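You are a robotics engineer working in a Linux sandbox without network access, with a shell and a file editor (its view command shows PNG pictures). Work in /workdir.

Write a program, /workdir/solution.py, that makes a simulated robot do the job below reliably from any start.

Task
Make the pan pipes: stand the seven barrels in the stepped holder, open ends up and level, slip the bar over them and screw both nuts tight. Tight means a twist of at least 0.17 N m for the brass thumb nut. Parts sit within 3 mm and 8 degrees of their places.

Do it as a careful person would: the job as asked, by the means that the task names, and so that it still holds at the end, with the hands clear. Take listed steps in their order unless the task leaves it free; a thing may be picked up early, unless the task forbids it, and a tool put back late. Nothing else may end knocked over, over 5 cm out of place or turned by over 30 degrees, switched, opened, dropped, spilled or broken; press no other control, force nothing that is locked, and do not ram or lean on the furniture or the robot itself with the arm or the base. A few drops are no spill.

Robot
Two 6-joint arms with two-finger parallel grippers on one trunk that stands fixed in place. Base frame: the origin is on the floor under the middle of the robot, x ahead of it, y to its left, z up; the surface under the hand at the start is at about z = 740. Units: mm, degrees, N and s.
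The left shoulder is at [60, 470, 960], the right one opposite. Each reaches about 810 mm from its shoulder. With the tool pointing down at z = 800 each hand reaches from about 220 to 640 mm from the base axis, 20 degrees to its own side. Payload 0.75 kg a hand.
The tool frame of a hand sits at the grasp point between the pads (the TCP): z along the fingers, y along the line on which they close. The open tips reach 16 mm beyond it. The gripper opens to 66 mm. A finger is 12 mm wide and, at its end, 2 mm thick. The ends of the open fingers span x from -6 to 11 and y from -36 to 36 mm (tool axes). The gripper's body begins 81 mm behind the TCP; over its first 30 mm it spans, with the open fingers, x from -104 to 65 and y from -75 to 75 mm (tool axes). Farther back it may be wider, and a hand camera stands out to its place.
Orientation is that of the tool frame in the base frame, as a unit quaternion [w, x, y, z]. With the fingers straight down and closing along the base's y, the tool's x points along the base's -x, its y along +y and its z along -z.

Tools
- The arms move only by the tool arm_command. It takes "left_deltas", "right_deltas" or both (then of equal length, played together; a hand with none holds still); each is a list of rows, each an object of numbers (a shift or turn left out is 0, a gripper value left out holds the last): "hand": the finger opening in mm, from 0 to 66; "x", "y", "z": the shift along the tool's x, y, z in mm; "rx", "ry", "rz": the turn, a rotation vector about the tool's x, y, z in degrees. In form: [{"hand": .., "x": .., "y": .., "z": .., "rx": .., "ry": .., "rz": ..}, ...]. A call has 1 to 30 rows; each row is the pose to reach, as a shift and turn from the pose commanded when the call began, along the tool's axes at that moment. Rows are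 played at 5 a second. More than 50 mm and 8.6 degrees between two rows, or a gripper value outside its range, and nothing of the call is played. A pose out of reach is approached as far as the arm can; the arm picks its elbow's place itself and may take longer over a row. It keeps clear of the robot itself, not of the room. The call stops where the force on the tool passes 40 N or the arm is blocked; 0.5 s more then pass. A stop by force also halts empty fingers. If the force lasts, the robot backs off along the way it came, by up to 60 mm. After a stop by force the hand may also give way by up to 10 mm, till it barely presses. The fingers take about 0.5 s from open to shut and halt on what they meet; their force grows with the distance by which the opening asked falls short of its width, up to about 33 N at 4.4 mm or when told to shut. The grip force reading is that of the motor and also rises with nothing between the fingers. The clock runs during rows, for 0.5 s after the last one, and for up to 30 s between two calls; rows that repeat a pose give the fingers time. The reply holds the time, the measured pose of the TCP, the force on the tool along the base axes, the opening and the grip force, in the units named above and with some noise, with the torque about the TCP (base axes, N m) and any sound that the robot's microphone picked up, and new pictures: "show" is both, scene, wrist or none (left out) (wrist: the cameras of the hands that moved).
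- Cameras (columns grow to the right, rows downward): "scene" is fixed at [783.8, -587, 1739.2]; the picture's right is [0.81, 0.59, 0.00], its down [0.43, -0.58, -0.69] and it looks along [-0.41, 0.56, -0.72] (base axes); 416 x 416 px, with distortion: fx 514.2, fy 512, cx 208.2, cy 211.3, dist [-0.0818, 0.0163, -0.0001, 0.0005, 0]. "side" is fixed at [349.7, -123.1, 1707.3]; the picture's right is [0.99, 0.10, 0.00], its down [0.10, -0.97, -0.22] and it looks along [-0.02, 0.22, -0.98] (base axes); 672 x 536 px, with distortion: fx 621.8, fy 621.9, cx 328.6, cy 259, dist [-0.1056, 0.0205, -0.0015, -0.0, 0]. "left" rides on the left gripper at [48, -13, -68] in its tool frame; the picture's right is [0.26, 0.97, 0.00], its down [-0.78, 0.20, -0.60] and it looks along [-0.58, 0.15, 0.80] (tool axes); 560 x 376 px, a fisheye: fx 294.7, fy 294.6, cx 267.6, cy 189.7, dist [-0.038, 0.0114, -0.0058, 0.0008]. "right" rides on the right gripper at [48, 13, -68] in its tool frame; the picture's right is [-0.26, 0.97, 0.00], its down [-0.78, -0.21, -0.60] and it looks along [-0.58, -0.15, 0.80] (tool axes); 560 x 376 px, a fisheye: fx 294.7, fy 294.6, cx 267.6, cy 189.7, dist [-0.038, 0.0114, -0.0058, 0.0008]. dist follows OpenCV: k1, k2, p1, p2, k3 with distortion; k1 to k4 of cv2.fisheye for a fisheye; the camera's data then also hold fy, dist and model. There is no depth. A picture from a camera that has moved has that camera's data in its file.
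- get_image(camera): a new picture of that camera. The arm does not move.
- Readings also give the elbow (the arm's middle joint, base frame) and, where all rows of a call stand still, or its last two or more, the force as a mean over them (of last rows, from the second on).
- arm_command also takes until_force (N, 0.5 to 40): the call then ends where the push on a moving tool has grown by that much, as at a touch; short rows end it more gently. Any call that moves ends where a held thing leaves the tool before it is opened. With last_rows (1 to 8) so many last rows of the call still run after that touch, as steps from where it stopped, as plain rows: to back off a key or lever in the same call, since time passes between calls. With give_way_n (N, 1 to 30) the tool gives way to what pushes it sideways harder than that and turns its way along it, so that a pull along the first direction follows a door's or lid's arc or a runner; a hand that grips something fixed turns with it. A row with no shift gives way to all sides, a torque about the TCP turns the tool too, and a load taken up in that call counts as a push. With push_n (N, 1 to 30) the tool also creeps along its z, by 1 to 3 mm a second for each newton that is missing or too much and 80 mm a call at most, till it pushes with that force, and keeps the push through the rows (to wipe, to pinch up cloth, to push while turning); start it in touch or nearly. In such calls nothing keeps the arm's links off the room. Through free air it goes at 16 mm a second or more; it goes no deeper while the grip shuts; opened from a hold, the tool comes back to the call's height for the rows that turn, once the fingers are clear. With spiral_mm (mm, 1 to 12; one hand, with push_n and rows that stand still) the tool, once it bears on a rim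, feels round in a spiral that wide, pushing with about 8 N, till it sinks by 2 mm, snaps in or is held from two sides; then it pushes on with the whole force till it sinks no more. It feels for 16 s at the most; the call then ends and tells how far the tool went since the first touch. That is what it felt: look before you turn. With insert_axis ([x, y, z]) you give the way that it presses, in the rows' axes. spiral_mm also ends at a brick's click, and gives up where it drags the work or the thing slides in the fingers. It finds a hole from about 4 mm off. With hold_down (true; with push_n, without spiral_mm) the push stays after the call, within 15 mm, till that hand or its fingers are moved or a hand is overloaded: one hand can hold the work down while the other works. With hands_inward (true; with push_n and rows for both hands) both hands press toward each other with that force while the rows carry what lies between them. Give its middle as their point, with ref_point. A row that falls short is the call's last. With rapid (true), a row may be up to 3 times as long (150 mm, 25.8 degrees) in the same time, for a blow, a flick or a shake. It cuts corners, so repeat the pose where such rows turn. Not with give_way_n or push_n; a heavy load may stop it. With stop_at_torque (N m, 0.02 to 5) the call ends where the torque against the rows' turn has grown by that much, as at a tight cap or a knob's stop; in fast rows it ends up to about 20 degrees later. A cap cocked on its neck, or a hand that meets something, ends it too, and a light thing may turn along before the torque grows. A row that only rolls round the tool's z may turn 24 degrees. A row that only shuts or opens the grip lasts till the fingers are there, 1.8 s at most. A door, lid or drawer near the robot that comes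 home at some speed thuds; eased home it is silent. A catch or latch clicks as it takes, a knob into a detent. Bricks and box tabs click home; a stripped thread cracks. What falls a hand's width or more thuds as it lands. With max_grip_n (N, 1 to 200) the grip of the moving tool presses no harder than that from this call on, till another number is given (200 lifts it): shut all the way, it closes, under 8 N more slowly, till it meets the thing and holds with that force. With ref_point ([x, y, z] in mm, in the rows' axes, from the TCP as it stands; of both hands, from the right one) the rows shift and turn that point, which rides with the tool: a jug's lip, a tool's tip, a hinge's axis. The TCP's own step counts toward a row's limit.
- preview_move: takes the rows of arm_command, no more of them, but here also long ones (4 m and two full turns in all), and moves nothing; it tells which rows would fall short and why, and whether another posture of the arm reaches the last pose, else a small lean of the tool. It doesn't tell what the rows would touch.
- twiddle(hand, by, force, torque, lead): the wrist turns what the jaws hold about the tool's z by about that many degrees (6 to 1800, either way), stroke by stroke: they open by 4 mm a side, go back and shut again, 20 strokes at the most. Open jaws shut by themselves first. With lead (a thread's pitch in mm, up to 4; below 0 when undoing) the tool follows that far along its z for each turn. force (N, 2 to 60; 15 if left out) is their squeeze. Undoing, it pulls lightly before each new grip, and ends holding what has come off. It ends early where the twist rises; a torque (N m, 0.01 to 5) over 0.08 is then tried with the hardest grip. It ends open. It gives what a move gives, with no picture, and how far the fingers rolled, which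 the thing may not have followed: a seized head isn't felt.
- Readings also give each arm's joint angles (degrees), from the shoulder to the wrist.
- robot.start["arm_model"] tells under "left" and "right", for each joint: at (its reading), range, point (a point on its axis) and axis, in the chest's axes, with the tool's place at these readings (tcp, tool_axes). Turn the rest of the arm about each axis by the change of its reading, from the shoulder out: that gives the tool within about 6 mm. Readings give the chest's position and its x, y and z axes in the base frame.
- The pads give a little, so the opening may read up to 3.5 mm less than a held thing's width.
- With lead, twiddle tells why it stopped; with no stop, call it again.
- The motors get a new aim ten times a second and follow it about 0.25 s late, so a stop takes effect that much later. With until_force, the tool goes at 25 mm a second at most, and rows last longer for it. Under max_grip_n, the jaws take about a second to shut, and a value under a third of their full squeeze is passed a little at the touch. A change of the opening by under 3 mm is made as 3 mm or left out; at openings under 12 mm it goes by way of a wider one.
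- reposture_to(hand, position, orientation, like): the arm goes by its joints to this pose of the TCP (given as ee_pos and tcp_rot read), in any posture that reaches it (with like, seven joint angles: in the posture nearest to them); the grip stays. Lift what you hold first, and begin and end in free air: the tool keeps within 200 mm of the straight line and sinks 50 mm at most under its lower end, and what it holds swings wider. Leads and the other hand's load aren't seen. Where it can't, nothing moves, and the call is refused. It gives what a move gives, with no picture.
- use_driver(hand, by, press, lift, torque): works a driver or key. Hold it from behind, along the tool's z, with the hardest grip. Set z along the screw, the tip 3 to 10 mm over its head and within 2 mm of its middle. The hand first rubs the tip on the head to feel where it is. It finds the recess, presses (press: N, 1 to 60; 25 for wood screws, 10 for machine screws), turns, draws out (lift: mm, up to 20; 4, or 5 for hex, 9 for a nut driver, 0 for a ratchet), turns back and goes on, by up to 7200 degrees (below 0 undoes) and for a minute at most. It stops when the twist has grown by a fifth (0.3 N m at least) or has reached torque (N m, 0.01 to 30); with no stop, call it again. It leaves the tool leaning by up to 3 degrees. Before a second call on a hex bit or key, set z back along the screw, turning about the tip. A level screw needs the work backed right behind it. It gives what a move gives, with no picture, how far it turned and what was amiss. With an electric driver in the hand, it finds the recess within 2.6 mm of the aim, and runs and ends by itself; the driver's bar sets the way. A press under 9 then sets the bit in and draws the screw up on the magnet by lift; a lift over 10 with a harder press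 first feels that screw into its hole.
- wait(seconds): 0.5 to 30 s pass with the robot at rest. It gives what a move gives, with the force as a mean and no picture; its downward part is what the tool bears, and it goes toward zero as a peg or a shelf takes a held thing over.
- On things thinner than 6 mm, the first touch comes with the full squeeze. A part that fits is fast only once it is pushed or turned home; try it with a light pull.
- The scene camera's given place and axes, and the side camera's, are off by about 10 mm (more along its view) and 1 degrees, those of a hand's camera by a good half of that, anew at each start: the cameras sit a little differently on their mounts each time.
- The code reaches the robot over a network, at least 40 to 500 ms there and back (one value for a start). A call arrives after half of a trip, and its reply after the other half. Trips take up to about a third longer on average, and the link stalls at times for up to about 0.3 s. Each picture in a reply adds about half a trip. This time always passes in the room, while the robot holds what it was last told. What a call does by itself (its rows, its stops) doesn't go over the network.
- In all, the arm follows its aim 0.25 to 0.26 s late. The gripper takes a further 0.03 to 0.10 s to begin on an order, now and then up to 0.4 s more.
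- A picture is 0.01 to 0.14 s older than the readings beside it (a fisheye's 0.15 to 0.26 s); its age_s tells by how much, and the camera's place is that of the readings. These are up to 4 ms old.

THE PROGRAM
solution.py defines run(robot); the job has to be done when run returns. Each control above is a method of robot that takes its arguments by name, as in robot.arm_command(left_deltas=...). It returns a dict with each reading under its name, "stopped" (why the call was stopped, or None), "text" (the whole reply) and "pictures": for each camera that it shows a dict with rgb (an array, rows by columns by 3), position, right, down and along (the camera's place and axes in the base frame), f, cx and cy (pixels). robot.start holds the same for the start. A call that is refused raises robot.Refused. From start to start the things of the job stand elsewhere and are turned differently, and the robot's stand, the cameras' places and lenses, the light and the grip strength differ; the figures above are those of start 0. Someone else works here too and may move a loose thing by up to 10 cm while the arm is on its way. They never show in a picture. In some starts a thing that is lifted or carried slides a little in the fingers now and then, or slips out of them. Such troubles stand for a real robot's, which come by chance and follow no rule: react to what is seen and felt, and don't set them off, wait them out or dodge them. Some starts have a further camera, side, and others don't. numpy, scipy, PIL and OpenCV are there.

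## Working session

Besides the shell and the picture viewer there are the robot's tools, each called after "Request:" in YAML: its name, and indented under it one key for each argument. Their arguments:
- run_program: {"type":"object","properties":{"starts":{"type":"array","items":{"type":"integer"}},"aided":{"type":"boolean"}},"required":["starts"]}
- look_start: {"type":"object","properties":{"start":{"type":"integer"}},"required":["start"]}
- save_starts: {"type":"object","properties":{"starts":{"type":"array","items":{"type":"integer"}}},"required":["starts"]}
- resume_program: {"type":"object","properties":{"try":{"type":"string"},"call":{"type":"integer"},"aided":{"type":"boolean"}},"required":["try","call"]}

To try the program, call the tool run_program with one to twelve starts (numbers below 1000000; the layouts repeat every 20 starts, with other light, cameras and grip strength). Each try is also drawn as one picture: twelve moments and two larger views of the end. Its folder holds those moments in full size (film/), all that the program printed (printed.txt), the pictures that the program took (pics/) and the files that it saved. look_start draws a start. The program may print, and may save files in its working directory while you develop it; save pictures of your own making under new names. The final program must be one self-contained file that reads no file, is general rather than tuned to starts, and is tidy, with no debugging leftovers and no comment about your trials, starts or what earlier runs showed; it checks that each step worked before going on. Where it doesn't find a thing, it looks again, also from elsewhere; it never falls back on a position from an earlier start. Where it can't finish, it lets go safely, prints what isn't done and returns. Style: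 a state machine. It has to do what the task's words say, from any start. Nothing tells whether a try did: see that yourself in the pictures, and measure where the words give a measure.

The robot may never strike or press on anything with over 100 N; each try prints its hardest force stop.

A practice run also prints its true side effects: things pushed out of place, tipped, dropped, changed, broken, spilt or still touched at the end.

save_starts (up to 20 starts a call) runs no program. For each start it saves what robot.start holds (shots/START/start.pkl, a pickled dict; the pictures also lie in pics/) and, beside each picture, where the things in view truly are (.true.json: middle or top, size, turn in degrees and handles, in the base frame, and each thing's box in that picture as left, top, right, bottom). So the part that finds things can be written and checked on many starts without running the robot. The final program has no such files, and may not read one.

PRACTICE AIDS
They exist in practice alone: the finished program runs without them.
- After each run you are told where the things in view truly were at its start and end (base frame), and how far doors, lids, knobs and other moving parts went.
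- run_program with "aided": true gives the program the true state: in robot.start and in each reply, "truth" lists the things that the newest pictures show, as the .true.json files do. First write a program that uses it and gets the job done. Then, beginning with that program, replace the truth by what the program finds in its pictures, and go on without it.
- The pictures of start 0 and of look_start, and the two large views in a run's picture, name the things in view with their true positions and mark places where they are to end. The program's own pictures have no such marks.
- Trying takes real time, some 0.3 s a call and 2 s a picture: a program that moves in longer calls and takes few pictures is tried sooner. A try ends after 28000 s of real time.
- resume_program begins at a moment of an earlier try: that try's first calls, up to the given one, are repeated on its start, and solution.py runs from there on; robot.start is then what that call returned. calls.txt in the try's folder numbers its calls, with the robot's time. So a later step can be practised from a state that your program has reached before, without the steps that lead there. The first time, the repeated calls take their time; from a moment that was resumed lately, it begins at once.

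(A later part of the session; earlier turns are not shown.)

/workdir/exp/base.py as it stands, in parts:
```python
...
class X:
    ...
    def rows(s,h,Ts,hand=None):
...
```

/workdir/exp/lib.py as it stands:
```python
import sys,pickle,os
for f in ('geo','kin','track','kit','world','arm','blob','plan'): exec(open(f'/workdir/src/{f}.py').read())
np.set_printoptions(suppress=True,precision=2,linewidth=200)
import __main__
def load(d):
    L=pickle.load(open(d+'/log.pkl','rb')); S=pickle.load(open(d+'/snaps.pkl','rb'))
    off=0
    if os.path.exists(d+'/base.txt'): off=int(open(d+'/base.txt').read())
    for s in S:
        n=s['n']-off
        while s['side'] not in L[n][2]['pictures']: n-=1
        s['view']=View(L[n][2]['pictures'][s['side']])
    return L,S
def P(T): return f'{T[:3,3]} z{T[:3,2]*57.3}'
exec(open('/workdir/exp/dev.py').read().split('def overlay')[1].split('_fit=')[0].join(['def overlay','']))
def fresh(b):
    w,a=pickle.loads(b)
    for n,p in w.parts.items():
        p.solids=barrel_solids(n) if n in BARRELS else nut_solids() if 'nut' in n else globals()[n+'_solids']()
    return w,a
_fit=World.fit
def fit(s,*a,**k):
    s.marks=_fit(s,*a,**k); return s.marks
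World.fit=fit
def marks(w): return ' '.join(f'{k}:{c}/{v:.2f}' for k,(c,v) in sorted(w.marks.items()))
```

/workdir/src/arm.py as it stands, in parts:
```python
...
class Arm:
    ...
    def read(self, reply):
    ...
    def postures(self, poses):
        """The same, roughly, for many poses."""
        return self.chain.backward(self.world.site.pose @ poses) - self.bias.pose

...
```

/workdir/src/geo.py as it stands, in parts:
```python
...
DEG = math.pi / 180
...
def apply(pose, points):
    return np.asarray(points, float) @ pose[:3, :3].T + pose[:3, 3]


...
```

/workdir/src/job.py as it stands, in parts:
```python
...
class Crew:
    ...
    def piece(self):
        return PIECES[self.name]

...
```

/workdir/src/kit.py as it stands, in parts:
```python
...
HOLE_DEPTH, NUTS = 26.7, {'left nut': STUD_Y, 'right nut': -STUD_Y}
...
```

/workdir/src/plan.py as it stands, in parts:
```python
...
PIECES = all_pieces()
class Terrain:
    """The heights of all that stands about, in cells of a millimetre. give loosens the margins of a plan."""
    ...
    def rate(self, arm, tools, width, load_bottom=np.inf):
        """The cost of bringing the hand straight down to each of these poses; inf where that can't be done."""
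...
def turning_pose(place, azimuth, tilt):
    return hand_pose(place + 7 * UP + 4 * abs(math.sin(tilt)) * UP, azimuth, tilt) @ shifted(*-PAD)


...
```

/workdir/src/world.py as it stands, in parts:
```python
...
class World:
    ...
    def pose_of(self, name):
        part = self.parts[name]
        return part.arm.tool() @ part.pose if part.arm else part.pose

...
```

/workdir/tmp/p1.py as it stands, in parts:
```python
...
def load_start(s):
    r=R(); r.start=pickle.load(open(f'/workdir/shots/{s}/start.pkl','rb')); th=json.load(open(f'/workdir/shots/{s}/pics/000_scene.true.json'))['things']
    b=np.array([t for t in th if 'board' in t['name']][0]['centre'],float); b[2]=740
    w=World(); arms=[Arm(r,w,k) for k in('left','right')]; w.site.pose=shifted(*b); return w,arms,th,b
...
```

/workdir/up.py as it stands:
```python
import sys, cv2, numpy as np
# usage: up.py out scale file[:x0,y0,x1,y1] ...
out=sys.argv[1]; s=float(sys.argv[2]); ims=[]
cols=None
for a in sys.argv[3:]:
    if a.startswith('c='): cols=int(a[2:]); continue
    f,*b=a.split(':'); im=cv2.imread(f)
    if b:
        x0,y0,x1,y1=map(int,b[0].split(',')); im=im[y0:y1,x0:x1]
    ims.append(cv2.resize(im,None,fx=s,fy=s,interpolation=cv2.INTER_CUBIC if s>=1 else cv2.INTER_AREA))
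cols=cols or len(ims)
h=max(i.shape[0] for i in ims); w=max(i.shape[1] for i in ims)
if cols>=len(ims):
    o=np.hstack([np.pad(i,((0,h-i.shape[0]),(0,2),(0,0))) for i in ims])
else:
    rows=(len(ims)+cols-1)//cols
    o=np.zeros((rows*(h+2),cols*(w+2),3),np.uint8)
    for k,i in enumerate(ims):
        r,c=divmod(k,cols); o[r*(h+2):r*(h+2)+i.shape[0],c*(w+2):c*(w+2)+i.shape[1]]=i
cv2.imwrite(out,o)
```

```bash
cd /workdir; cat tmp/p3.py; cat tmp/k2.py; grep -n "stroke end" runs/025_start*/printed.txt | cut -c1-120 | head -100
```

```text
import sys; sys.argv=['x','y']
exec(open('/workdir/tmp/p1.py').read())
out=[]
for s in (0,1,2,3,4,10):
    w,arms,th,b=load_start(s); print('start',s,b)
    for t in th:
        if 'nut' in t['name']:
            c=np.array(t['centre'])-b; n='left nut' if c[1]>0 else 'right nut'; w.put(w.parts[n],shifted(c[0],c[1],c[2]-7),spread(1,1))
    for name,piece in PIECES.items():
        t=time.time(); ter=Terrain(w,name); seat=w.pose_of('holder')@piece.seat
        try: arm,g,put,way=route(ter,arms,piece,seat,w.pose_of(name))
        except Trouble as e: print(name,e); continue
        P0=w.pose_of(name)
        _,_,put,way=route(Terrain(w,name,1.5),arms,piece,seat,inv(g),arm)
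        T=put.pose@way@g
        print(f'  {name:9s} {time.time()-t:.2f}s',show(arm,P0@g),'->',put.final,show(arm,T),'drop %.0f'%way[2,3],'tip %.0f'%apply(g,PAD)[2],(arm.joints(T)/DEG).round()[:3])
        out.append(dict(side=arm.side,name=name,tool=w.site.pose@shifted(z=piece.lead_in-way[2,3])@T,tip=inv(g)[:3,3],rim=(put.pose[2,3]+piece.lead_in)))
        w.parts[name].pose=seat
pickle.dump(out,open('/workdir/tmp/gates.pkl','wb'))
exec(open('/workdir/exp/lib.py').read())
run=sys.argv[1]; L=pickle.load(open(f'runs/{run}/log.pkl','rb'))
for n in range(int(sys.argv[2]),int(sys.argv[3])+1):
    name,k,o=L[n]
    if name!='arm_command': print(n,name); continue
    s='left' if 'left_deltas' in k else 'right'; rows=k[s+'_deltas']; row=rows[-1]
    tr=[(t['name'][:9],t['centre'],t.get('turn')) for t in o.get('truth') or [] if any(x in t['name'] for x in sys.argv[4:])]
    print(n,s[0],len(rows),np.array([row[x] for x in ('x','y','z','rx','ry','rz')]).round(0),row.get('hand',''),'p',np.array(o[s+'_ee_pos']),'q',np.array(o[s+'_joint angles'])[[0,1,3,4,5,6]],'F',o[s+'_force'],o[s+'_moment'],o[s+'_grip_width'],o[s+'_grip_force'],(o['stopped'] or '')[8:60],tr)
runs/025_start0/printed.txt:218:      stroke end torque 0.10 height 5.0 th-0 az-141
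runs/025_start0/printed.txt:223:      stroke end torque 0.09 height 4.0 th-1 az-141
runs/025_start0/printed.txt:228:      stroke end torque 0.11 height 3.1 th-1 az-141
runs/025_start0/printed.txt:233:      stroke end torque 0.10 height 2.5 th-1 az-141
runs/025_start0/printed.txt:238:      stroke end torque 0.09 height 2.0 th1 az-141
runs/025_start0/printed.txt:243:      stroke end torque 0.09 height 1.0 th-1 az-140
runs/025_start0/printed.txt:248:      stroke end torque 0.09 height 0.5 th-1 az-140
runs/025_start0/printed.txt:253:      stroke end torque 0.22 height 0.1 th-1 az-140
runs/025_start0/printed.txt:259:      stroke end torque -0.14 height 0.1 th0 az92
runs/025_start0/printed.txt:267:      stroke end torque -0.04 height 0.1 th1 az50
runs/025_start0/printed.txt:275:      stroke end torque -0.08 height 0.0 th1 az129
runs/025_start0/printed.txt:282:      stroke end torque -0.18 height 0.0 th-1 az119
runs/025_start0/printed.txt:287:      stroke end torque 0.14 height 0.0 th-0 az49
runs/025_start0/printed.txt:344:      stroke end torque 0.08 height 4.7 th20 az-4
runs/025_start0/printed.txt:349:      stroke end torque 0.06 height 4.4 th20 az-4
runs/025_start0/printed.txt:354:      stroke end torque 0.05 height 4.1 th20 az-4
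runs/025_start0/printed.txt:359:      stroke end torque 0.09 height 4.0 th20 az-4
runs/025_start0/printed.txt:366:      stroke end torque 0.09 height 4.1 th19 az109
runs/025_start0/printed.txt:372:      stroke end torque 0.11 height 3.8 th14 az-112
runs/025_start0/printed.txt:377:      stroke end torque 0.10 height 3.0 th14 az-112
runs/025_start0/printed.txt:382:      stroke end torque 0.08 height 2.3 th14 az-111
runs/025_start0/printed.txt:387:      stroke end torque 0.10 height 2.2 th14 az-112
runs/025_start0/printed.txt:392:      stroke end torque 0.03 height 2.0 th15 az-112
runs/025_start0/printed.txt:397:      stroke end torque 0.09 height 1.6 th14 az-112
runs/025_start0/printed.txt:402:      stroke end torque 0.07 height 1.0 th14 az-112
runs/025_start0/printed.txt:407:      stroke end torque 0.08 height 0.5 th14 az-112
runs/025_start0/printed.txt:412:      stroke end torque 0.13 height 0.5 th14 az-112
runs/025_start0/printed.txt:417:      stroke end torque 0.14 height 0.2 th14 az-112
runs/025_start0/printed.txt:422:      stroke end torque 0.05 height 0.0 th14 az-112
runs/025_start0/printed.txt:427:      stroke end torque 0.09 height 0.0 th14 az-112
runs/025_start0/printed.txt:432:      stroke end torque 0.11 height 0.0 th14 az-112
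runs/025_start0/printed.txt:437:      stroke end torque 0.15 height 0.0 th15 az-112
runs/025_start0/printed.txt:443:      stroke end torque -0.34 height 0.0 th14 az-21
runs/025_start0/printed.txt:448:      stroke end torque 0.28 height 0.0 th14 az-67
runs/025_start2/printed.txt:175:      stroke end torque 0.08 height 5.0 th-0 az171
runs/025_start2/printed.txt:180:      stroke end torque 0.12 height 4.3 th-0 az172
runs/025_start2/printed.txt:185:      stroke end torque 0.08 height 3.6 th-0 az172
runs/025_start2/printed.txt:190:      stroke end torque 0.08 height 2.9 th-1 az172
runs/025_start2/printed.txt:195:      stroke end torque 0.06 height 1.6 th-1 az172
runs/025_start2/printed.txt:200:      stroke end torque 0.06 height 1.0 th-1 az172
runs/025_start2/printed.txt:205:      stroke end torque 0.24 height 0.3 th-1 az172
runs/025_start2/printed.txt:213:      stroke end torque -0.03 height 0.5 th1 az47
runs/025_start2/printed.txt:221:      stroke end torque -0.12 height 0.0 th1 az129
runs/025_start2/printed.txt:230:      stroke end torque -0.05 height 0.0 th2 az-12
runs/025_start2/printed.txt:237:      stroke end torque -0.17 height 0.7 th1 az114
runs/025_start2/printed.txt:242:      stroke end torque 0.02 height 1.2 th1 az48
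runs/025_start2/printed.txt:248:      stroke end torque -0.14 height 0.9 th-0 az18
runs/025_start2/printed.txt:253:      stroke end torque 0.04 height 1.7 th0 az48
runs/025_start2/printed.txt:259:      stroke end torque -0.11 height 1.4 th0 az108
runs/025_start2/printed.txt:267:      stroke end torque -0.05 height 1.1 th1 az49
runs/025_start2/printed.txt:276:      stroke end torque 0.01 height 0.6 th2 az-44
runs/025_start2/printed.txt:284:      stroke end torque -0.04 height 2.0 th1 az128
runs/025_start2/printed.txt:293:      stroke end torque -0.07 height 2.3 th1 az29
runs/025_start2/printed.txt:301:      stroke end torque 0.06 height 2.0 th1 az128
runs/025_start2/printed.txt:308:      stroke end torque -0.19 height 1.7 th-1 az30
runs/025_start2/printed.txt:313:      stroke end torque 0.24 height 2.1 th-1 az48
runs/025_start2/printed.txt:348:      stroke end torque 0.10 height 5.7 th14 az0
runs/025_start2/printed.txt:353:      stroke end torque 0.12 height 5.4 th14 az-0
runs/025_start2/printed.txt:358:      stroke end torque 0.10 height 5.1 th14 az-0
runs/025_start2/printed.txt:363:      stroke end torque 0.09 height 4.9 th14 az-0
runs/025_start2/printed.txt:368:      stroke end torque 0.10 height 4.6 th15 az-0
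runs/025_start2/printed.txt:373:      stroke end torque 0.09 height 4.4 th14 az-0
runs/025_start2/printed.txt:378:      stroke end torque 0.08 height 4.2 th14 az-0
runs/025_start2/printed.txt:383:      stroke end torque 0.16 height 3.9 th14 az-0
runs/025_start2/printed.txt:388:      stroke end torque 0.08 height 3.6 th14 az-0
runs/025_start2/printed.txt:393:      stroke end torque 0.08 height 3.2 th14 az0
runs/025_start2/printed.txt:398:      stroke end torque 0.12 height 2.9 th14 az0
runs/025_start2/printed.txt:403:      stroke end torque 0.09 height 2.8 th14 az-0
runs/025_start2/printed.txt:408:      stroke end torque 0.10 height 2.5 th14 az-1
runs/025_start2/printed.txt:413:      stroke end torque 0.10 height 2.1 th14 az-0
runs/025_start2/printed.txt:418:      stroke end torque 0.12 height 2.2 th14 az-0
runs/025_start2/printed.txt:423:      stroke end torque 0.12 height 1.8 th13 az-1
runs/025_start2/printed.txt:428:      stroke end torque 0.12 height 1.6 th15 az0
runs/025_start2/printed.txt:433:      stroke end torque 0.05 height 1.4 th14 az-0
runs/025_start2/printed.txt:438:      stroke end torque 0.07 height 1.2 th14 az-0
runs/025_start2/printed.txt:443:      stroke end torque 0.07 height 1.2 th14 az-1
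runs/025_start2/printed.txt:448:      stroke end torque 0.09 height 0.8 th14 az-0
runs/025_start2/printed.txt:453:      stroke end torque 0.12 height 0.6 th14 az-0
runs/025_start2/printed.txt:471:      stroke end torque 0.11 height 1.6 th15 az-4
runs/025_start2/printed.txt:521:      stroke end torque 0.07 height 0.2 th13 az92
runs/025_start2/printed.txt:527:      stroke end torque 0.22 height 0.0 th15 az-4
runs/025_start2/printed.txt:533:      stroke end torque -0.27 height 0.0 th14 az78
runs/025_start2/printed.txt:538:      stroke end torque 0.24 height 0.0 th14 az12
runs/025_start3/printed.txt:216:      stroke end torque 0.11 height 4.9 th-1 az152
runs/025_start3/printed.txt:221:      stroke end torque 0.05 height 3.4 th-1 az152
runs/025_start3/printed.txt:226:      stroke end torque 0.05 height 2.3 th-1 az152
runs/025_start3/printed.txt:231:      stroke end torque 0.06 height 1.8 th-1 az152
runs/025_start3/printed.txt:236:      stroke end torque 0.06 height 1.1 th-0 az152
runs/025_start3/printed.txt:241:      stroke end torque 0.12 height 0.2 th-1 az152
runs/025_start3/printed.txt:249:      stroke end torque -0.03 height 0.2 th-2 az153
runs/025_start3/printed.txt:256:      stroke end torque -0.11 height 2.5 th-0 az116
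runs/025_start3/printed.txt:262:      stroke end torque -0.09 height 2.9 th-0 az22
runs/025_start3/printed.txt:268:      stroke end torque -0.04 height 2.6 th0 az113
runs/025_start3/printed.txt:274:      stroke end torque -0.09 height 2.7 th-0 az112
runs/025_start3/printed.txt:280:      stroke end torque -0.13 height 2.6 th0 az113
runs/025_start3/printed.txt:287:      stroke end torque -0.13 height 2.4 th1 az124
runs/025_start3/printed.txt:294:      stroke end torque -0.08 height 2.4 th-0 az112
runs/025_start3/printed.txt:299:      stroke end torque 0.32 height 2.3 th-1 az40
runs/025_start3/printed.txt:336:      stroke end torque 0.10 height 4.5 th-1 az-112
runs/025_start3/printed.txt:341:      stroke end torque 0.10 height 3.6 th-0 az-112
```

```bash
cd /workdir; cat tmp/p1.py | head -30; cat > tmp/p4.py <<'E'
import sys; sys.argv=['x','y']
exec(open('/workdir/tmp/p1.py').read())
for s in (0,1,2,3,4,10):
    w,arms,th,b=load_start(s); print('start',s,b)
    for n,p in PIECES.items(): w.parts[n].pose=w.pose_of('holder')@p.seat; w.parts[n].known=True
    for name in NUTS:
        ter=Terrain(w,name); piece=PIECES[name]; seated=apply(w.pose_of('holder'),(0,NUTS[name],110))
        az=np.radians(np.arange(360,-360,-4))
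        for arm in arms:
            out=[]
            for tilt in (0,5,10,15,20,26):
                tools=np.array([turning_pose(seated,a,tilt*DEG) for a in az])
                free,roomy=(np.isfinite(ter.rate(arm,tools,wd)) for wd in (piece.width,piece.parted))
                runs=np.cumsum(~free); best=0
                for run in set(runs[roomy]):
                    f,l=np.flatnonzero(roomy&(runs==run))[[0,-1]]; best=max(best,(l-f)*4)
                out.append(best)
            q=arm.postures(turning_pose(seated,0,0)[None])[0]
            way=apply(w.site.pose,seated)-arm.chain.shoulder
            print('  ',name,arm.side,out,'dist %.0f'%np.hypot(*way[:2]),'q',(q/DEG).round(),'crook',round(arm.chain.crook/DEG), 'low',(arm.low/DEG).round(),(arm.high/DEG).round())
E
python3 tmp/p4.py
```

```text
exec(open('/workdir/exp/lib.py').read())
import json,time
class R: pass
def load_start(s):
    r=R(); r.start=pickle.load(open(f'/workdir/shots/{s}/start.pkl','rb')); th=json.load(open(f'/workdir/shots/{s}/pics/000_scene.true.json'))['things']
    b=np.array([t for t in th if 'board' in t['name']][0]['centre'],float); b[2]=740
    w=World(); arms=[Arm(r,w,k) for k in('left','right')]; w.site.pose=shifted(*b); return w,arms,th,b
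def show(arm,T):
    q=arm.joints(T)/DEG; tilt=math.acos(np.clip(-T[2,2],-1,1))/DEG*(-1 if T[2,0]>0 else 1)
    return f'{arm.side[0]} th{tilt:4.0f} az{math.atan2(T[0,1]*-1,T[1,1])/DEG:5.0f} room{arm.room(q*DEG):3.0f} j456 {q[3]:.0f},{q[4]:.0f},{q[5]:.0f}'
if __name__=='__main__' and len(sys.argv)<2:
  for s in (0,1,2,3,4,10):
    w,arms,th,b=load_start(s); print('start',s,b)
    for t in th:
        if 'nut' in t['name']:
            c=np.array(t['centre'])-b; n='left nut' if c[1]>0 else 'right nut'; w.put(w.parts[n],shifted(c[0],c[1],c[2]-7),spread(1,1))
    for name,piece in PIECES.items():
        t=time.time(); ter=Terrain(w,name); seat=w.pose_of('holder')@piece.seat
        try: arm,g,put=route(ter,arms,piece,w.pose_of(name),seat)
        except Trouble as e: print(name,e); continue
        P0=w.pose_of(name); B=Berth(ter,[arm],piece,put.pose,put.kind,g[None])
        print(f'  {name:9s} {time.time()-t:.2f}s',show(arm,P0@g),'->',put.kind,show(arm,put.pose@B.ways[0,0]@g),'drop %.0f'%B.ways[0,0][2,3],'tip %.0f'%apply(g,PAD)[2], '%.1f'%B.costs[0,0])
        w.parts[name].pose=seat
start 0 [398.  95. 740.]
   left nut left [np.int64(316), np.int64(316), np.int64(312), np.int64(312), np.int64(188), np.int64(196)] dist 479 q [37. 31. 82. -0. 67. 37.] crook 11 low [-167.  -96.   32. -120.   20. -167.] [167.  62. 145. 120. 118. 167.]
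   left nut right [0, 0, 0, 0, 0, 0] dist 757 q [59. 71. 11.  0. 98. 59.] crook 11 low [-167.  -96.   32. -120.   20. -167.] [167.  62. 145. 120. 118. 167.]
   right nut left [0, 0, np.int64(92), np.int64(124), np.int64(80), np.int64(80)] dist 601 q [ 50.  69.  11.   0. 100.  50.] crook 11 low [-167.  -96.   32. -120.   20. -167.] [167.  62. 145. 120. 118. 167.]
   right nut right [0, 0, np.int64(16), np.int64(96), np.int64(112), np.int64(124)] dist 612 q [ 51.  69.  11.  -0. 100.  51.] crook 11 low [-167.  -96.   32. -120.   20. -167.] [167.  62. 145. 120. 118. 167.]
start 1 [398.  45. 740.]
   left nut left [np.int64(332), np.int64(312), np.int64(308), np.int64(308), np.int64(188), np.int64(188)] dist 510 q [41. 37. 71. -0. 72. 41.] crook 11 low [-167.  -96.   32. -120.   20. -167.] [167.  62. 145. 120. 118. 167.]
   left nut right [0, 0, 0, 0, 0, 0] dist 714 q [57. 70. 11. -0. 99. 57.] crook 11 low [-167.  -96.   32. -120.   20. -167.] [167.  62. 145. 120. 118. 167.]
   right nut left [0, 0, 0, 0, np.int64(40), np.int64(56)] dist 640 q [ 53.  69.  11.  -0. 100.  53.] crook 11 low [-167.  -96.   32. -120.   20. -167.] [167.  62. 145. 120. 118. 167.]
   right nut right [np.int64(328), np.int64(216), np.int64(192), np.int64(184), np.int64(144), np.int64(144)] dist 574 q [48. 54. 40.  0. 86. 48.] crook 11 low [-167.  -96.   32. -120.   20. -167.] [167.  62. 145. 120. 118. 167.]
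start 2 [448.  45. 740.]
   left nut left [np.int64(316), np.int64(316), np.int64(300), np.int64(244), np.int64(156), np.int64(152)] dist 549 q [38. 46. 55. -0. 79. 38.] crook 11 low [-167.  -96.   32. -120.   20. -167.] [167.  62. 145. 120. 118. 167.]
   left nut right [0, 0, 0, 0, 0, 0] dist 742 q [54. 70. 11.  0. 98. 54.] crook 11 low [-167.  -96.   32. -120.   20. -167.] [167.  62. 145. 120. 118. 167.]
   right nut left [0, 0, 0, 0, 0, np.int64(12)] dist 671 q [50. 70. 11.  0. 99. 50.] crook 11 low [-167.  -96.   32. -120.   20. -167.] [167.  62. 145. 120. 118. 167.]
   right nut right [0, 0, np.int64(56), np.int64(100), np.int64(112), np.int64(120)] dist 608 q [ 44.  69.  11.  -0. 100.  44.] crook 11 low [-167.  -96.   32. -120.   20. -167.] [167.  62. 145. 120. 118. 167.]
start 3 [348.  45. 740.]
   left nut left [np.int64(332), np.int64(308), np.int64(304), np.int64(300), np.int64(188), np.int64(196)] dist 474 q [45. 30. 84. -0. 66. 45.] crook 11 low [-167.  -96.   32. -120.   20. -167.] [167.  62. 145. 120. 118. 167.]
   left nut right [0, 0, 0, 0, 0, 0] dist 689 q [61. 70. 11.  0. 99. 61.] crook 11 low [-167.  -96.   32. -120.   20. -167.] [167.  62. 145. 120. 118. 167.]
   right nut left [0, 0, np.int64(24), np.int64(64), np.int64(76), np.int64(80)] dist 611 q [ 57.  69.  11.  -0. 100.  57.] crook 11 low [-167.  -96.   32. -120.   20. -167.] [167.  62. 145. 120. 118. 167.]
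   right nut right [np.int64(328), np.int64(328), np.int64(328), np.int64(268), np.int64(176), np.int64(172)] dist 542 q [52. 44. 59.  0. 77. 52.] crook 11 low [-167.  -96.   32. -120.   20. -167.] [167.  62. 145. 120. 118. 167.]
start 4 [398. 145. 740.]
   left nut left [np.int64(320), np.int64(320), np.int64(316), np.int64(316), np.int64(188), np.int64(196)] dist 450 q [32. 26. 91. -0. 63. 32.] crook 11 low [-167.  -96.   32. -120.   20. -167.] [167.  62. 145. 120. 118. 167.]
   left nut right [0, 0, 0, 0, 0, 0] dist 800 q [61. 71. 11.  0. 98. 61.] crook 11 low [-167.  -96.   32. -120.   20. -167.] [167.  62. 145. 120. 118. 167.]
   right nut left [np.int64(304), np.int64(328), np.int64(212), np.int64(196), np.int64(100), np.int64(92)] dist 563 q [47. 50. 47. -0. 83. 47.] crook 11 low [-167.  -96.   32. -120.   20. -167.] [167.  62. 145. 120. 118. 167.]
   right nut right [0, 0, 0, 0, 0, np.int64(68)] dist 651 q [54. 69. 11.  0. 99. 54.] crook 11 low [-167.  -96.   32. -120.   20. -167.] [167.  62. 145. 120. 118. 167.]
start 10 [348.  95. 740.]
   left nut left [np.int64(312), np.int64(312), np.int64(308), np.int64(304), np.int64(188), np.int64(196)] dist 440 q [40. 24. 94. -0. 62. 40.] crook 11 low [-167.  -96.   32. -120.   20. -167.] [167.  62. 145. 120. 118. 167.]
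   left nut right [0, 0, 0, 0, 0, 0] dist 733 q [63. 70. 11. -0. 98. 63.] crook 11 low [-167.  -96.   32. -120.   20. -167.] [167.  62. 145. 120. 118. 167.]
   right nut left [np.int64(332), np.int64(240), np.int64(192), np.int64(180), np.int64(100), np.int64(92)] dist 571 q [54. 52. 43. -0. 85. 54.] crook 11 low [-167.  -96.   32. -120.   20. -167.] [167.  62. 145. 120. 118. 167.]
   right nut right [np.int64(24), np.int64(136), np.int64(144), np.int64(144), np.int64(144), np.int64(148)] dist 582 q [55. 57. 34. -0. 89. 55.] crook 11 low [-167.  -96.   32. -120.   20. -167.] [167.  62. 145. 120. 118. 167.]
```

```bash
cd /workdir; cat > tmp/k3.py <<'E'
exec(open('/workdir/exp/lib.py').read())
for run in sys.argv[1:]:
    L=pickle.load(open(f'runs/{run}/log.pkl','rb')); print('##',run); line_=[]
    for n,(name,k,o) in enumerate(L):
        if name!='arm_command': continue
        s='left' if 'left_deltas' in k else 'right'; rows=k[s+'_deltas']; row=rows[-1]
        if abs(row['rz'])<25 or abs(row['rx'])+abs(row['ry'])>40 or abs(row['z'])>30 or o[s+'_grip_width']>33 or o[s+'_grip_width']<20: continue
        w,x,y,z=o[s+'_tcp_rot']; R=Rotation.from_quat([x,y,z,w]).as_matrix()
        line_.append(f"{n}{s[0]}{'G' if o[s+'_grip_width']<26 else '-'}{row['rz']:.0f}:{-R[:,2]@o[s+'_moment']:.2f}{'!' if o['stopped'] else ''}")
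    print(' '.join(line_))
print(L[-1][2]['text'])
E
python3 tmp/k3.py 025_start0 025_start2 025_start3 025_start4
```

```text
## 025_start0
38l-142:0.03 39l-110:0.10 52l-125:0.10 141l--60:-0.04 167l-144:0.04 301lG141:0.07 316l--166:-0.05 317l--113:-0.11 323lG172:0.08 324lG96:0.09 327l--174:-0.08 328l--95:-0.05 333lG173:0.05 334lG96:0.09 337l--174:-0.07 338l--95:-0.08 343lG173:0.10 344lG96:0.10 347l--174:-0.05 348l--95:-0.05 352lG174:0.10 353lG96:0.09 356l--174:-0.04 357l--95:-0.06 362lG173:0.11 363lG96:0.08 366l--173:-0.11 367l--95:-0.12 372lG173:0.13 373lG96:0.09 376l--174:-0.03 377l--95:-0.05 385lG173:0.14 386lG96:0.08 389l--173:-0.07 390l--95:-0.09 395lG173:0.07 396lG96:0.22 399l--173:-0.09 400l--95:-0.05 405lG174:-0.14! 408l--36:-0.08 415l--79:-0.11 434lG173:-0.18! 443lG80:0.14 522r--31:-0.05 531r--105:-0.05 535rG105:-0.01 538r--105:-0.08 547r--105:-0.06 557r--104:-0.06 576lG120:0.10 579l--119:-0.09 585lG120:0.07 588l--120:-0.06 595lG120:0.07 598l--118:0.07 606lG121:0.11 609l--119:-0.07 615lG120:0.00 618l--119:-0.06 625lG120:0.06 628l--119:-0.02 635lG120:0.06 638l--119:-0.10 644lG120:0.06 647l--119:-0.13 653lG121:0.15 656l--119:-0.08 662lG121:0.12 665l--119:-0.02 671lG120:0.06 674l--119:-0.06 681lG121:0.06 684l--120:0.02 690lG121:0.10 693l--119:-0.07 699lG121:0.17 702l--119:-0.04 708lG121:-0.32!
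## 025_start2
114l--35:-0.11 247lG147:0.07 248lG34:0.08 261l--162:-0.10 262l--148:-0.07 266lG173:0.10 267lG144:0.08 270l--173:-0.05 271l--143:-0.04 277lG173:0.13 278lG143:0.12 281l--173:-0.03 282l--143:-0.03 287lG173:0.11 288lG143:0.08 291l--173:-0.05 292l--143:-0.08 297lG172:0.08 298lG143:0.07 301l--173:-0.04 302l--143:-0.05 308lG173:0.12 309lG143:0.06 313l--143:-0.08 318lG173:0.07 319lG143:0.05 322l--173:-0.06 323l--143:-0.03 328lG173:0.08 329lG143:0.24 333l--143:-0.03 346l--82:-0.05 366l--136:-0.07 374lG170:-0.17! 387l--80:-0.04 391lG177:-0.14! 394l--110:-0.07 403l--80:-0.07 407lG169:-0.11! 418l--79:-0.07 430l--144:-0.08 431l--29:-0.06 450l--99:-0.06 471lG176:-0.19! 474l--98:-0.03 481lG80:0.24 514rG-89:-0.07 529r-105:0.10 535rG89:0.08 538r--89:-0.08 544rG90:0.07 547r--89:-0.04 553rG90:0.13 556r--90:-0.09 561rG90:0.05 564r--89:-0.05 571rG90:0.05 574r--89:-0.05 579rG90:0.10 582r--89:-0.07 589rG90:0.05 592r--89:-0.06 598rG90:0.13 601r--89:-0.07 607rG90:0.04 610r--89:-0.06 616rG90:0.09 619r--89:-0.06 626rG90:0.09 629r--89:-0.07 636rG89:0.10 639r--89:-0.06 644rG90:0.07 647r--90:-0.07 653rG90:0.07 656r--89:-0.07 662rG90:0.09 665r--89:-0.05 673rG91:0.07 676r--89:-0.08 682rG89:0.09 685r--88:-0.06 690rG90:0.02 693r--89:-0.07 699rG91:0.02 702r--89:-0.07 709rG90:0.08 720rG90:0.06 729rG90:0.13 757rG93:0.13 837rG94:0.18 840r--93:-0.07 846rG94:-0.26! 855rG78:0.21
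## 025_start3
15l--144:-0.00 137l-119:0.09 305rG34:0.04 328lG173:0.06 329lG159:0.11 332l--173:-0.03 333l--159:-0.08 337lG173:0.07 338lG159:0.05 341l--173:-0.01 342l--159:-0.03 347lG172:0.04 348lG159:0.05 351l--173:-0.07 352l--159:0.02 357lG173:0.09 358lG159:0.06 361l--172:-0.09 362l--159:-0.06 367lG173:0.03 368lG159:0.06 371l--173:-0.02 372l--159:-0.06 379lG173:0.05 380lG159:0.12 383l--173:-0.04 384l--159:-0.05 389lG173:0.12 393l--159:-0.07 394l--170:-0.02 400lG173:-0.11! 409lG172:-0.09! 412l--102:-0.05 418lG173:-0.04! 426lG173:-0.09! 434lG173:-0.13! 452lG177:-0.08! 460lG80:0.32 516rG173:0.03 517rG160:0.10 520r--173:-0.08 521r--159:-0.07 526rG173:0.08 527rG160:0.10 530r--173:-0.05 531r--159:-0.04
## 025_start4
69l-146:0.04 70l-134:0.05 105l--87:-0.10 161l--142:-0.07 187l-104:0.06 199l--31:-0.07 320lG91:0.05 336l--158:-0.07 337l--144:-0.09 343lG173:0.04 344lG151:0.08 348l--151:-0.08 354lG173:0.11 355lG152:0.08 358l--173:-0.07 359l--151:-0.11 364lG173:0.10 365lG151:0.12 368l--173:-0.08 369l--151:-0.11 376lG172:0.13 377lG151:0.08 381l--151:-0.08 386lG173:0.04 387lG151:0.11 390l--173:-0.06 391l--151:-0.10 396lG173:0.10 397lG151:0.12 401l--151:-0.10 406lG173:0.09 410l--163:-0.02 411l--162:-0.06 441l--101:-0.06 450l--145:-0.07 464l--142:-0.12 471lG177:-0.06! 479lG80:0.28 573l--153:-0.09 574l--163:-0.12 583lG169:0.06 584lG136:0.08 587l--169:-0.05 588l--135:-0.09 595lG170:0.11 596lG136:0.10 599l--169:-0.10 600l--135:-0.06 604lG177:0.08 605lG128:0.10 608l--169:-0.09 609l--135:-0.05 614lG170:0.13 615lG136:0.12 618l--169:-0.04 619l--135:-0.10 624lG177:0.09 625lG128:0.07 628l--169:-0.03 629l--135:-0.05 634lG170:0.11 635lG136:0.07 638l--170:-0.09 639l--135:-0.09 644lG169:0.12 645lG136:0.05 648l--169:-0.07 649l--135:-0.11 658lG170:-0.14! 661l--82:-0.09 681l--174:-0.08 690lG176:-0.17!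 693l--37:-0.06 699lG80:0.20
time_s: 3255.9
left_ee_pos: [356.5, 462.5, 1075.8]
left_tcp_rot: [0.032, 0.014, 0.999, -0.016]
left_force: [0.9, 0.9, -1.2]
left_moment: [-0.06, -0.06, -0.01]
left_grip_width: 66.0
left_grip_force: 0.1
left_joint angles: [0.2, -14.2, 0.0, 102.4, 1.8, 88.2, -1.3]
left_elbow: [44.1, 470.0, 1265.0]
right_ee_pos: [343.6, -481.8, 1056.2]
right_tcp_rot: [-0.019, 0.028, 0.999, -0.014]
right_force: [1.0, 0.2, 0.0]
right_moment: [-0.04, 0.04, -0.06]
right_grip_width: 66.0
right_grip_force: 0.2
right_joint angles: [-1.2, -12.8, 0.0, 104.7, -1.6, 90.3, 1.9]
right_elbow: [52.1, -470.0, 1265.9]
left joints allow a turn about the tool's z of: [170.0, -170.0]
chest position: [-0.1, -0.2, 960.1]
chest axes: [[1.0, 0.0, 0.0], [0.0, 1.0, 0.0], [0.0, 0.0, 1.0]]
stops so far: 3, the hardest at 40 N
```

```bash
cd /workdir; cat > tmp/k4.py <<'E'
exec(open('/workdir/exp/lib.py').read())
import glob
for d in sys.argv[1:]:
    try: L=pickle.load(open(f'runs/{d}/log.pkl','rb'))
    except Exception as e: continue
    last={}; out=[]
    for n,(name,k,o) in enumerate(L):
        tr=o.get('truth') or []
        for t in tr:
            key=t['name']; c=np.array(t['centre'])
            if 'nut' in key:
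                prev=last.setdefault(key,[])
                if not any(np.linalg.norm(c-p)<8 for p in prev) :
                    if c[2]<765: out.append(f'{n}: nut at {c} tilt {t["tilt"]}')
                    prev.append(c)
                continue
            if key in last and np.linalg.norm(c-last[key][1])>(2.5 if 'board' in key or 'holder' in key or 'tub' in key else 8) and c[2]<last[key][1][2]+4 and last[key][1][2]<c[2]+4: out.append(f'{last[key][0]}->{n}: {key} {last[key][1]} -> {c} tilt {t["tilt"]}')
            last[key]=(n,c)
    print('##',d,len(L),[k for k in last if 'felt' not in k]); print('\n'.join(out))
E
python3 tmp/k4.py $(ls runs | tail -22); grep -n -B6 -A12 "not where it should" runs/025_start0/printed.txt | cut -c1-220
```

```text
## 012_start5 100 []

## 013_start5 55 ['slotted brown bar', 'brass thumb nut', 'stepped pipe holder', 'pan pipes kit board']
0: nut at [291. 245. 758.] tilt 0
0: nut at [ 308. -203.  758.] tilt 0
## 014_start5 24 ['slotted brown bar', 'brass thumb nut', 'stepped pipe holder', 'pan pipes kit board']
0: nut at [ 308. -203.  758.] tilt 0
## 015_start5 51 ['slotted brown bar', 'brass thumb nut', 'stepped pipe holder', 'pan pipes kit board']
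0: nut at [ 308. -203.  758.] tilt 0
## 016_start5 24 ['slotted brown bar', 'brass thumb nut', 'stepped pipe holder', 'pan pipes kit board']
0: nut at [ 308. -203.  758.] tilt 0
## 017_start5 30 ['slotted brown bar', 'brass thumb nut', 'stepped pipe holder', 'pan pipes kit board']
0: nut at [ 308. -203.  758.] tilt 0
## 018_start0 26 ['slotted brown bar', 'brass thumb nut', 'stepped pipe holder', 'pan pipes kit board', 'orange t-shirt', 'white washing tub']
0: nut at [492. 296. 758.] tilt 0
0: nut at [ 305. -178.  753.] tilt 90
## 018_start11 20 ['slotted brown bar', 'brass thumb nut', 'stepped pipe holder', 'pan pipes kit board', 'orange t-shirt', 'white washing tub']
0: nut at [297. 251. 758.] tilt 0
0: nut at [ 453. -175.  751.] tilt 47
## 018_start17 20 ['slotted brown bar', 'brass thumb nut', 'stepped pipe holder', 'pan pipes kit board']
0: nut at [494. 188. 747.] tilt 180
0: nut at [ 372. -185.  758.] tilt 0
## 019_start3 321 ['slotted brown bar', 'brass thumb nut', 'stepped pipe holder', 'pan pipes kit board', 'orange t-shirt', 'white washing tub']
0: nut at [300. 236. 758.] tilt 0
0: nut at [ 285. -249.  747.] tilt 0
23->24: red felt pen barrel [408. 204. 940.] -> [394. 104. 941.] tilt 1
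24->25: red felt pen barrel [394. 104. 941.] -> [394.  96. 940.] tilt 0
45->46: orange felt pen barrel [ 349. -144.  931.] -> [394.  80. 931.] tilt 0
109->110: green felt pen barrel [408. 265. 926.] -> [394.  47. 926.] tilt 0
237->238: pink felt pen barrel [ 407. -175.  914.] -> [395.  -4. 912.] tilt 0
## 020_start3 247 []

## 021_start3 261 []

## 022_start3 8 []

## 022_start5 5 []

## 023_start3 218 []

## 023_start5 200 []

## 024_start3 193 ['slotted brown bar', 'brass thumb nut', 'stepped pipe holder', 'pan pipes kit board', 'orange t-shirt', 'white washing tub']
0: nut at [300. 236. 758.] tilt 0
0: nut at [ 285. -249.  747.] tilt 0
## 024_start5 199 ['slotted brown bar', 'brass thumb nut', 'stepped pipe holder', 'pan pipes kit board', 'orange t-shirt', 'white washing tub']
0: nut at [291. 245. 758.] tilt 0
0: nut at [ 308. -203.  758.] tilt 0
## 025_start0 755 ['slotted brown bar', 'brass thumb nut', 'stepped pipe holder', 'pan pipes kit board', 'orange t-shirt', 'white washing tub']
0: nut at [492. 296. 758.] tilt 0
0: nut at [ 305. -178.  753.] tilt 90
22->23: red felt pen barrel [459. 256. 945.] -> [445. 146. 944.] tilt 0
65->66: orange felt pen barrel [450. 114. 949.] -> [445. 128. 948.] tilt 1
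122->123: green felt pen barrel [450. 107. 932.] -> [445.  94. 929.] tilt 1
201->202: pink felt pen barrel [ 459. -124.  919.] -> [445.  46. 919.] tilt 1
323->324: stepped pipe holder [443.  96. 807.] -> [441.  94. 810.] tilt 3
332->333: stepped pipe holder [443.  95. 807.] -> [442.  96. 810.] tilt 0
333->334: stepped pipe holder [442.  96. 810.] -> [441.  93. 813.] tilt 4
343->344: stepped pipe holder [443.  96. 807.] -> [441.  94. 810.] tilt 3
362->363: stepped pipe holder [442.  95. 807.] -> [441.  94. 810.] tilt 3
372->373: stepped pipe holder [443.  95. 807.] -> [441.  94. 810.] tilt 3
385->386: stepped pipe holder [443.  95. 807.] -> [441.  94. 810.] tilt 3
396->397: stepped pipe holder [442.  94. 809.] -> [443.  95. 806.] tilt 0
405->406: stepped pipe holder [443.  94. 809.] -> [443.  95. 806.] tilt 0
473: nut at [335. -56. 764.] tilt 16
494: nut at [ 326. -129.  758.] tilt 0
720->721: stepped pipe holder [442.  95. 807.] -> [445.  95. 807.] tilt 2
## 025_start2 1347 ['slotted brown bar', 'brass thumb nut', 'stepped pipe holder', 'pan pipes kit board', 'orange t-shirt', 'white washing tub']
0: nut at [409. 233. 758.] tilt 0
0: nut at [ 502. -275.  747.] tilt 0
21->22: red felt pen barrel [508. 207. 942.] -> [504. 133. 942.] tilt 12
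99->100: green felt pen barrel [508. 266. 932.] -> [500.  42. 930.] tilt 1
177->178: pink felt pen barrel [ 512. -177.  922.] -> [494.  -5. 919.] tilt 1
209->210: slotted brown bar [401.  21. 899.] -> [497.  45. 897.] tilt 1
266->267: stepped pipe holder [493.  45. 807.] -> [491.  44. 810.] tilt 2
278->279: stepped pipe holder [491.  45. 808.] -> [493.  45. 806.] tilt 0
287->288: stepped pipe holder [494.  45. 807.] -> [491.  45. 808.] tilt 2
288->289: stepped pipe holder [491.  45. 808.] -> [493.  45. 806.] tilt 0
362->363: stepped pipe holder [493.  45. 807.] -> [490.  47. 807.] tilt 2
407->408: stepped pipe holder [492.  46. 809.] -> [492.  46. 806.] tilt 0
426->427: stepped pipe holder [492.  46. 807.] -> [488.  49. 807.] tilt 2
426->427: pan pipes kit board [447.  46. 758.] -> [445.  48. 758.] tilt 0
24-      recheck red gain 0.005 match 0.62 d [ 0.  -0.   0.5] 0.5deg hand [-0.8  0.1 92.4] -0.5
25-  look 37 l th-1 az29 d [-0.3  0.1 -1.2] [0.1 0.1 0.1] bar:24/0.62 board:248/0.93 fingers:100/0.95 holder:230/0.93 red:65/0.94  | est-true [-0.4 -0.8 -0.3] tilt 0/0
26-      recheck red gain 0.023 match 0.67 d [0.  0.  1.5] 0.0deg [44.9 51.3 18.7] z[-0.3 -0.1 57.3]
27-== pick orange call 37 t 110 real 108
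28-  look 40 l th-30 az135 d [0.3 0.5 0.4] [ 0.1 -0.   0. ] bar:11/0.64 board:207/0.94 fingers:109/0.64 orange:82/0.23 REFUTED {'orange'} | est-true [ 0.  -0.4 -0. ] tilt 0/0
29-      recheck orange gain 0.014 match 0.20 d [ 0.5 -0.5  0. ] 0.0deg [   0.4 -190.4   11. ] z[-0.5  0.1 57.3]
30:orange: it is not where it should be
31-== recover orange call 40 t 124 real 119
32-== search orange call 41 t 125 real 120
33-  look 43 l th-30 az150 d [ 0.1 -0.3  0.1] [ 0.  -0.1 -0. ] board:341/0.90 fingers:111/0.68 holder:72/0.82  
34-  look 44 l th-30 az150 d [-0.1  0.3 -0. ] [0.  0.1 0. ] board:234/0.89 fingers:113/0.81 holder:53/0.83  
35-  look 48 r th15 az120 d [-0.  -0.4  0. ] [-0.1 -0.   0.1] bar:113/0.58 board:358/0.88 fingers:107/0.91  
36-  look 51 l th29 az-105 d [-0.5  0.  -0.1] [0.1 0.  0. ] board:209/0.86 fingers:115/0.97 pink:30/0.60  
37-      resting 2.7s spot [  -0.7 -191.7   75.5] pose [   0. -190.   11.] z[ 0.   0.  57.3] match 0.66
38-== pick orange call 51 t 163 real 154
39-  look 54 l th-30 az135 d [-0.1 -0.2 -0. ] [ 0.  -0.1  0. ] board:210/0.94 fingers:108/0.61 orange:83/0.92  | est-true [ 0.6  0.5 -0. ] tilt 1/0
40-      recheck orange gain 0.028 match 0.26 d [-1.5 -1.5  0. ] 4.6deg [   0.4 -189.9   11. ] z[ 0.3  0.5 57.3]
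41-      descend 60 ok (2.2 2.3 19) (-1.6 0.4 13|1) (0.8 3.1 4|-0) (-1.6 1.6 -2|2) (-0.6 1.6 -5|2) (0.4 0.2 -3|1)
42-== carry orange call 62 t 193 real 177
--
308-  look 485 r th15 az150 d [-0.3 -0.3  0.1] [ 0.   0.2 -0. ] board:314/0.94 fingers:109/0.81 holder:36/0.67  
309-  look 489 l th30 az-120 d [0.2 0.7 0.2] [-0.1  0.1  0. ] board:261/0.96 fingers:115/0.86 holder:7/1.00  
310-      resting 1.2s spot [ -57.6 -150.1   24.1] pose [ -58.6 -150.1   11. ] z[ 0.   0.  57.3] match 0.57
311-== pick right nut call 489 t 1185 real 1205
312-  look 494 r th-20 az-75 d [-0.  -0.2  0.1] [ 0.   0.1 -0.1] board:122/0.99 fingers:109/0.89 right nut:87/0.00 REFUTED {'right nut'} | est-true [13.4 73.9  0. ] tilt 0/0
313-      recheck right nut gain 0.000 match -0.98 d [0. 0. 0.] 0.0deg [ -58.6 -150.1   11. ] z[ 0.   0.  57.3]
314:right nut: it is not where it should be
315-== recover right nut call 494 t 1206 real 1218
316-== search right nut call 495 t 1208 real 1219
317-  look 497 r th-14 az-60 d [-0.   0.4  0.2] [ 0.  -0.1  0.1] board:269/0.95 fingers:106/0.95 holder:21/1.00  
318-  look 498 r th-1 az-60 d [ 0.  -0.2  0.2] [ 0. -0.  0.] board:198/0.94 fingers:110/0.96 holder:8/0.50  
319-  look 500 r th15 az120 d [ 0.2 -0.4  0.5] [ 0.  -0.   0.1] board:382/0.95 fingers:108/0.76 holder:2/0.50  
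320-  look 501 r th16 az30 d [ 0.2  0.3 -0.6] [ 0.  0. -0.] board:266/0.82 fingers:107/1.00 holder:15/0.87  
321-      resting 1.1s spot [ -71.4 -224.1   24. ] pose [ -71.9 -224.1   11. ] z[ 0.   0.  57.3] match 0.66
322-== pick right nut call 501 t 1233 real 1237
323-  look 503 r th21 az-76 d [-0.2 -0.6  0.1] [-0.1  0.1 -0.1] board:111/1.00 fingers:107/1.00 right nut:76/1.00  | est-true [-0.4  0.1  0.4] tilt 1/0
324-      recheck right nut gain 0.000 match 0.57 d [0. 0. 0.] 0.0deg [ -72.4 -224.    11.4] z[ 0.3  0.5 57.3]
325-      descend 505 ok (1.0 2.2 10) (-0.4 0.4 -1|1)
326-== carry right nut call 507 t 1252 real 1252Traceback (most recent call last):
  File "/workdir/tmp/k4.py", line 17, in <module>
    if key in last and np.linalg.norm(c-last[key][1])>(2.5 if 'board' in key or 'holder' in key or 'tub' in key else 8) and c[2]<last[key][1][2]+4 and last[key][1][2]<c[2]+4: out.append(f'{last[key][0]}->{n}: {key} {last[key][1]} -> {c} tilt {t["tilt"]}')
                                                                                                                                                                                                                                                   ~^^^^^^^^
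KeyError: 'tilt'
```

```bash
cd /workdir; cat tmp/r2.py; python3 up.py v/a.png 1 runs/025_start0/o0040_left.jpg runs/025_start0/o0054_left.jpg c=1
```

```text
exec(open('/workdir/exp/lib.py').read())
L,S=load('runs/'+sys.argv[1]); ims=[]
for n in map(int,sys.argv[2:]):
    s=[s for s in S if s['n']==n][0]; w,a=fresh(s['after']); nm=s['name']
    names,parts,_=w.scene(a); sg=Sight(s['view'],a.camera(),[p for k,p in zip(names,parts) if k!=nm],PIECES[nm]); p=w.pose_of(nm); pa=sg.patch(apply(p,PIECES[nm].middle)); e=pa.score(p)
    depth, paint, _ = cast([(inv(pa.camera) @ p, pa.solids)], pa.rays); shown=(depth<pa.depth+3)&pa.usable; sh=pa.pixels.shape[:2]
    rgb=sample(s['view'].rgb,pa.pixels); t=(np.log(rgb.reshape(-1,3)+8)@TONE_AXES.T)[shown]
    print(n,nm,'match %.2f'%(e[0]/e[1]),'tones',np.percentile(t,[10,30,50,70,90],axis=0).T[:2].round(2).tolist())
    ev=np.dstack([np.clip(-pa.evidence,0,1).reshape(sh)*255,np.clip(pa.evidence,0,1).reshape(sh)*255,shown.reshape(sh)*120])
    ims.append(np.vstack([cv2.resize(x.astype(np.uint8),(260,260),interpolation=cv2.INTER_NEAREST) for x in (rgb[...,::-1],ev)]))
cv2.imwrite('v/a.png',np.hstack(ims))
```

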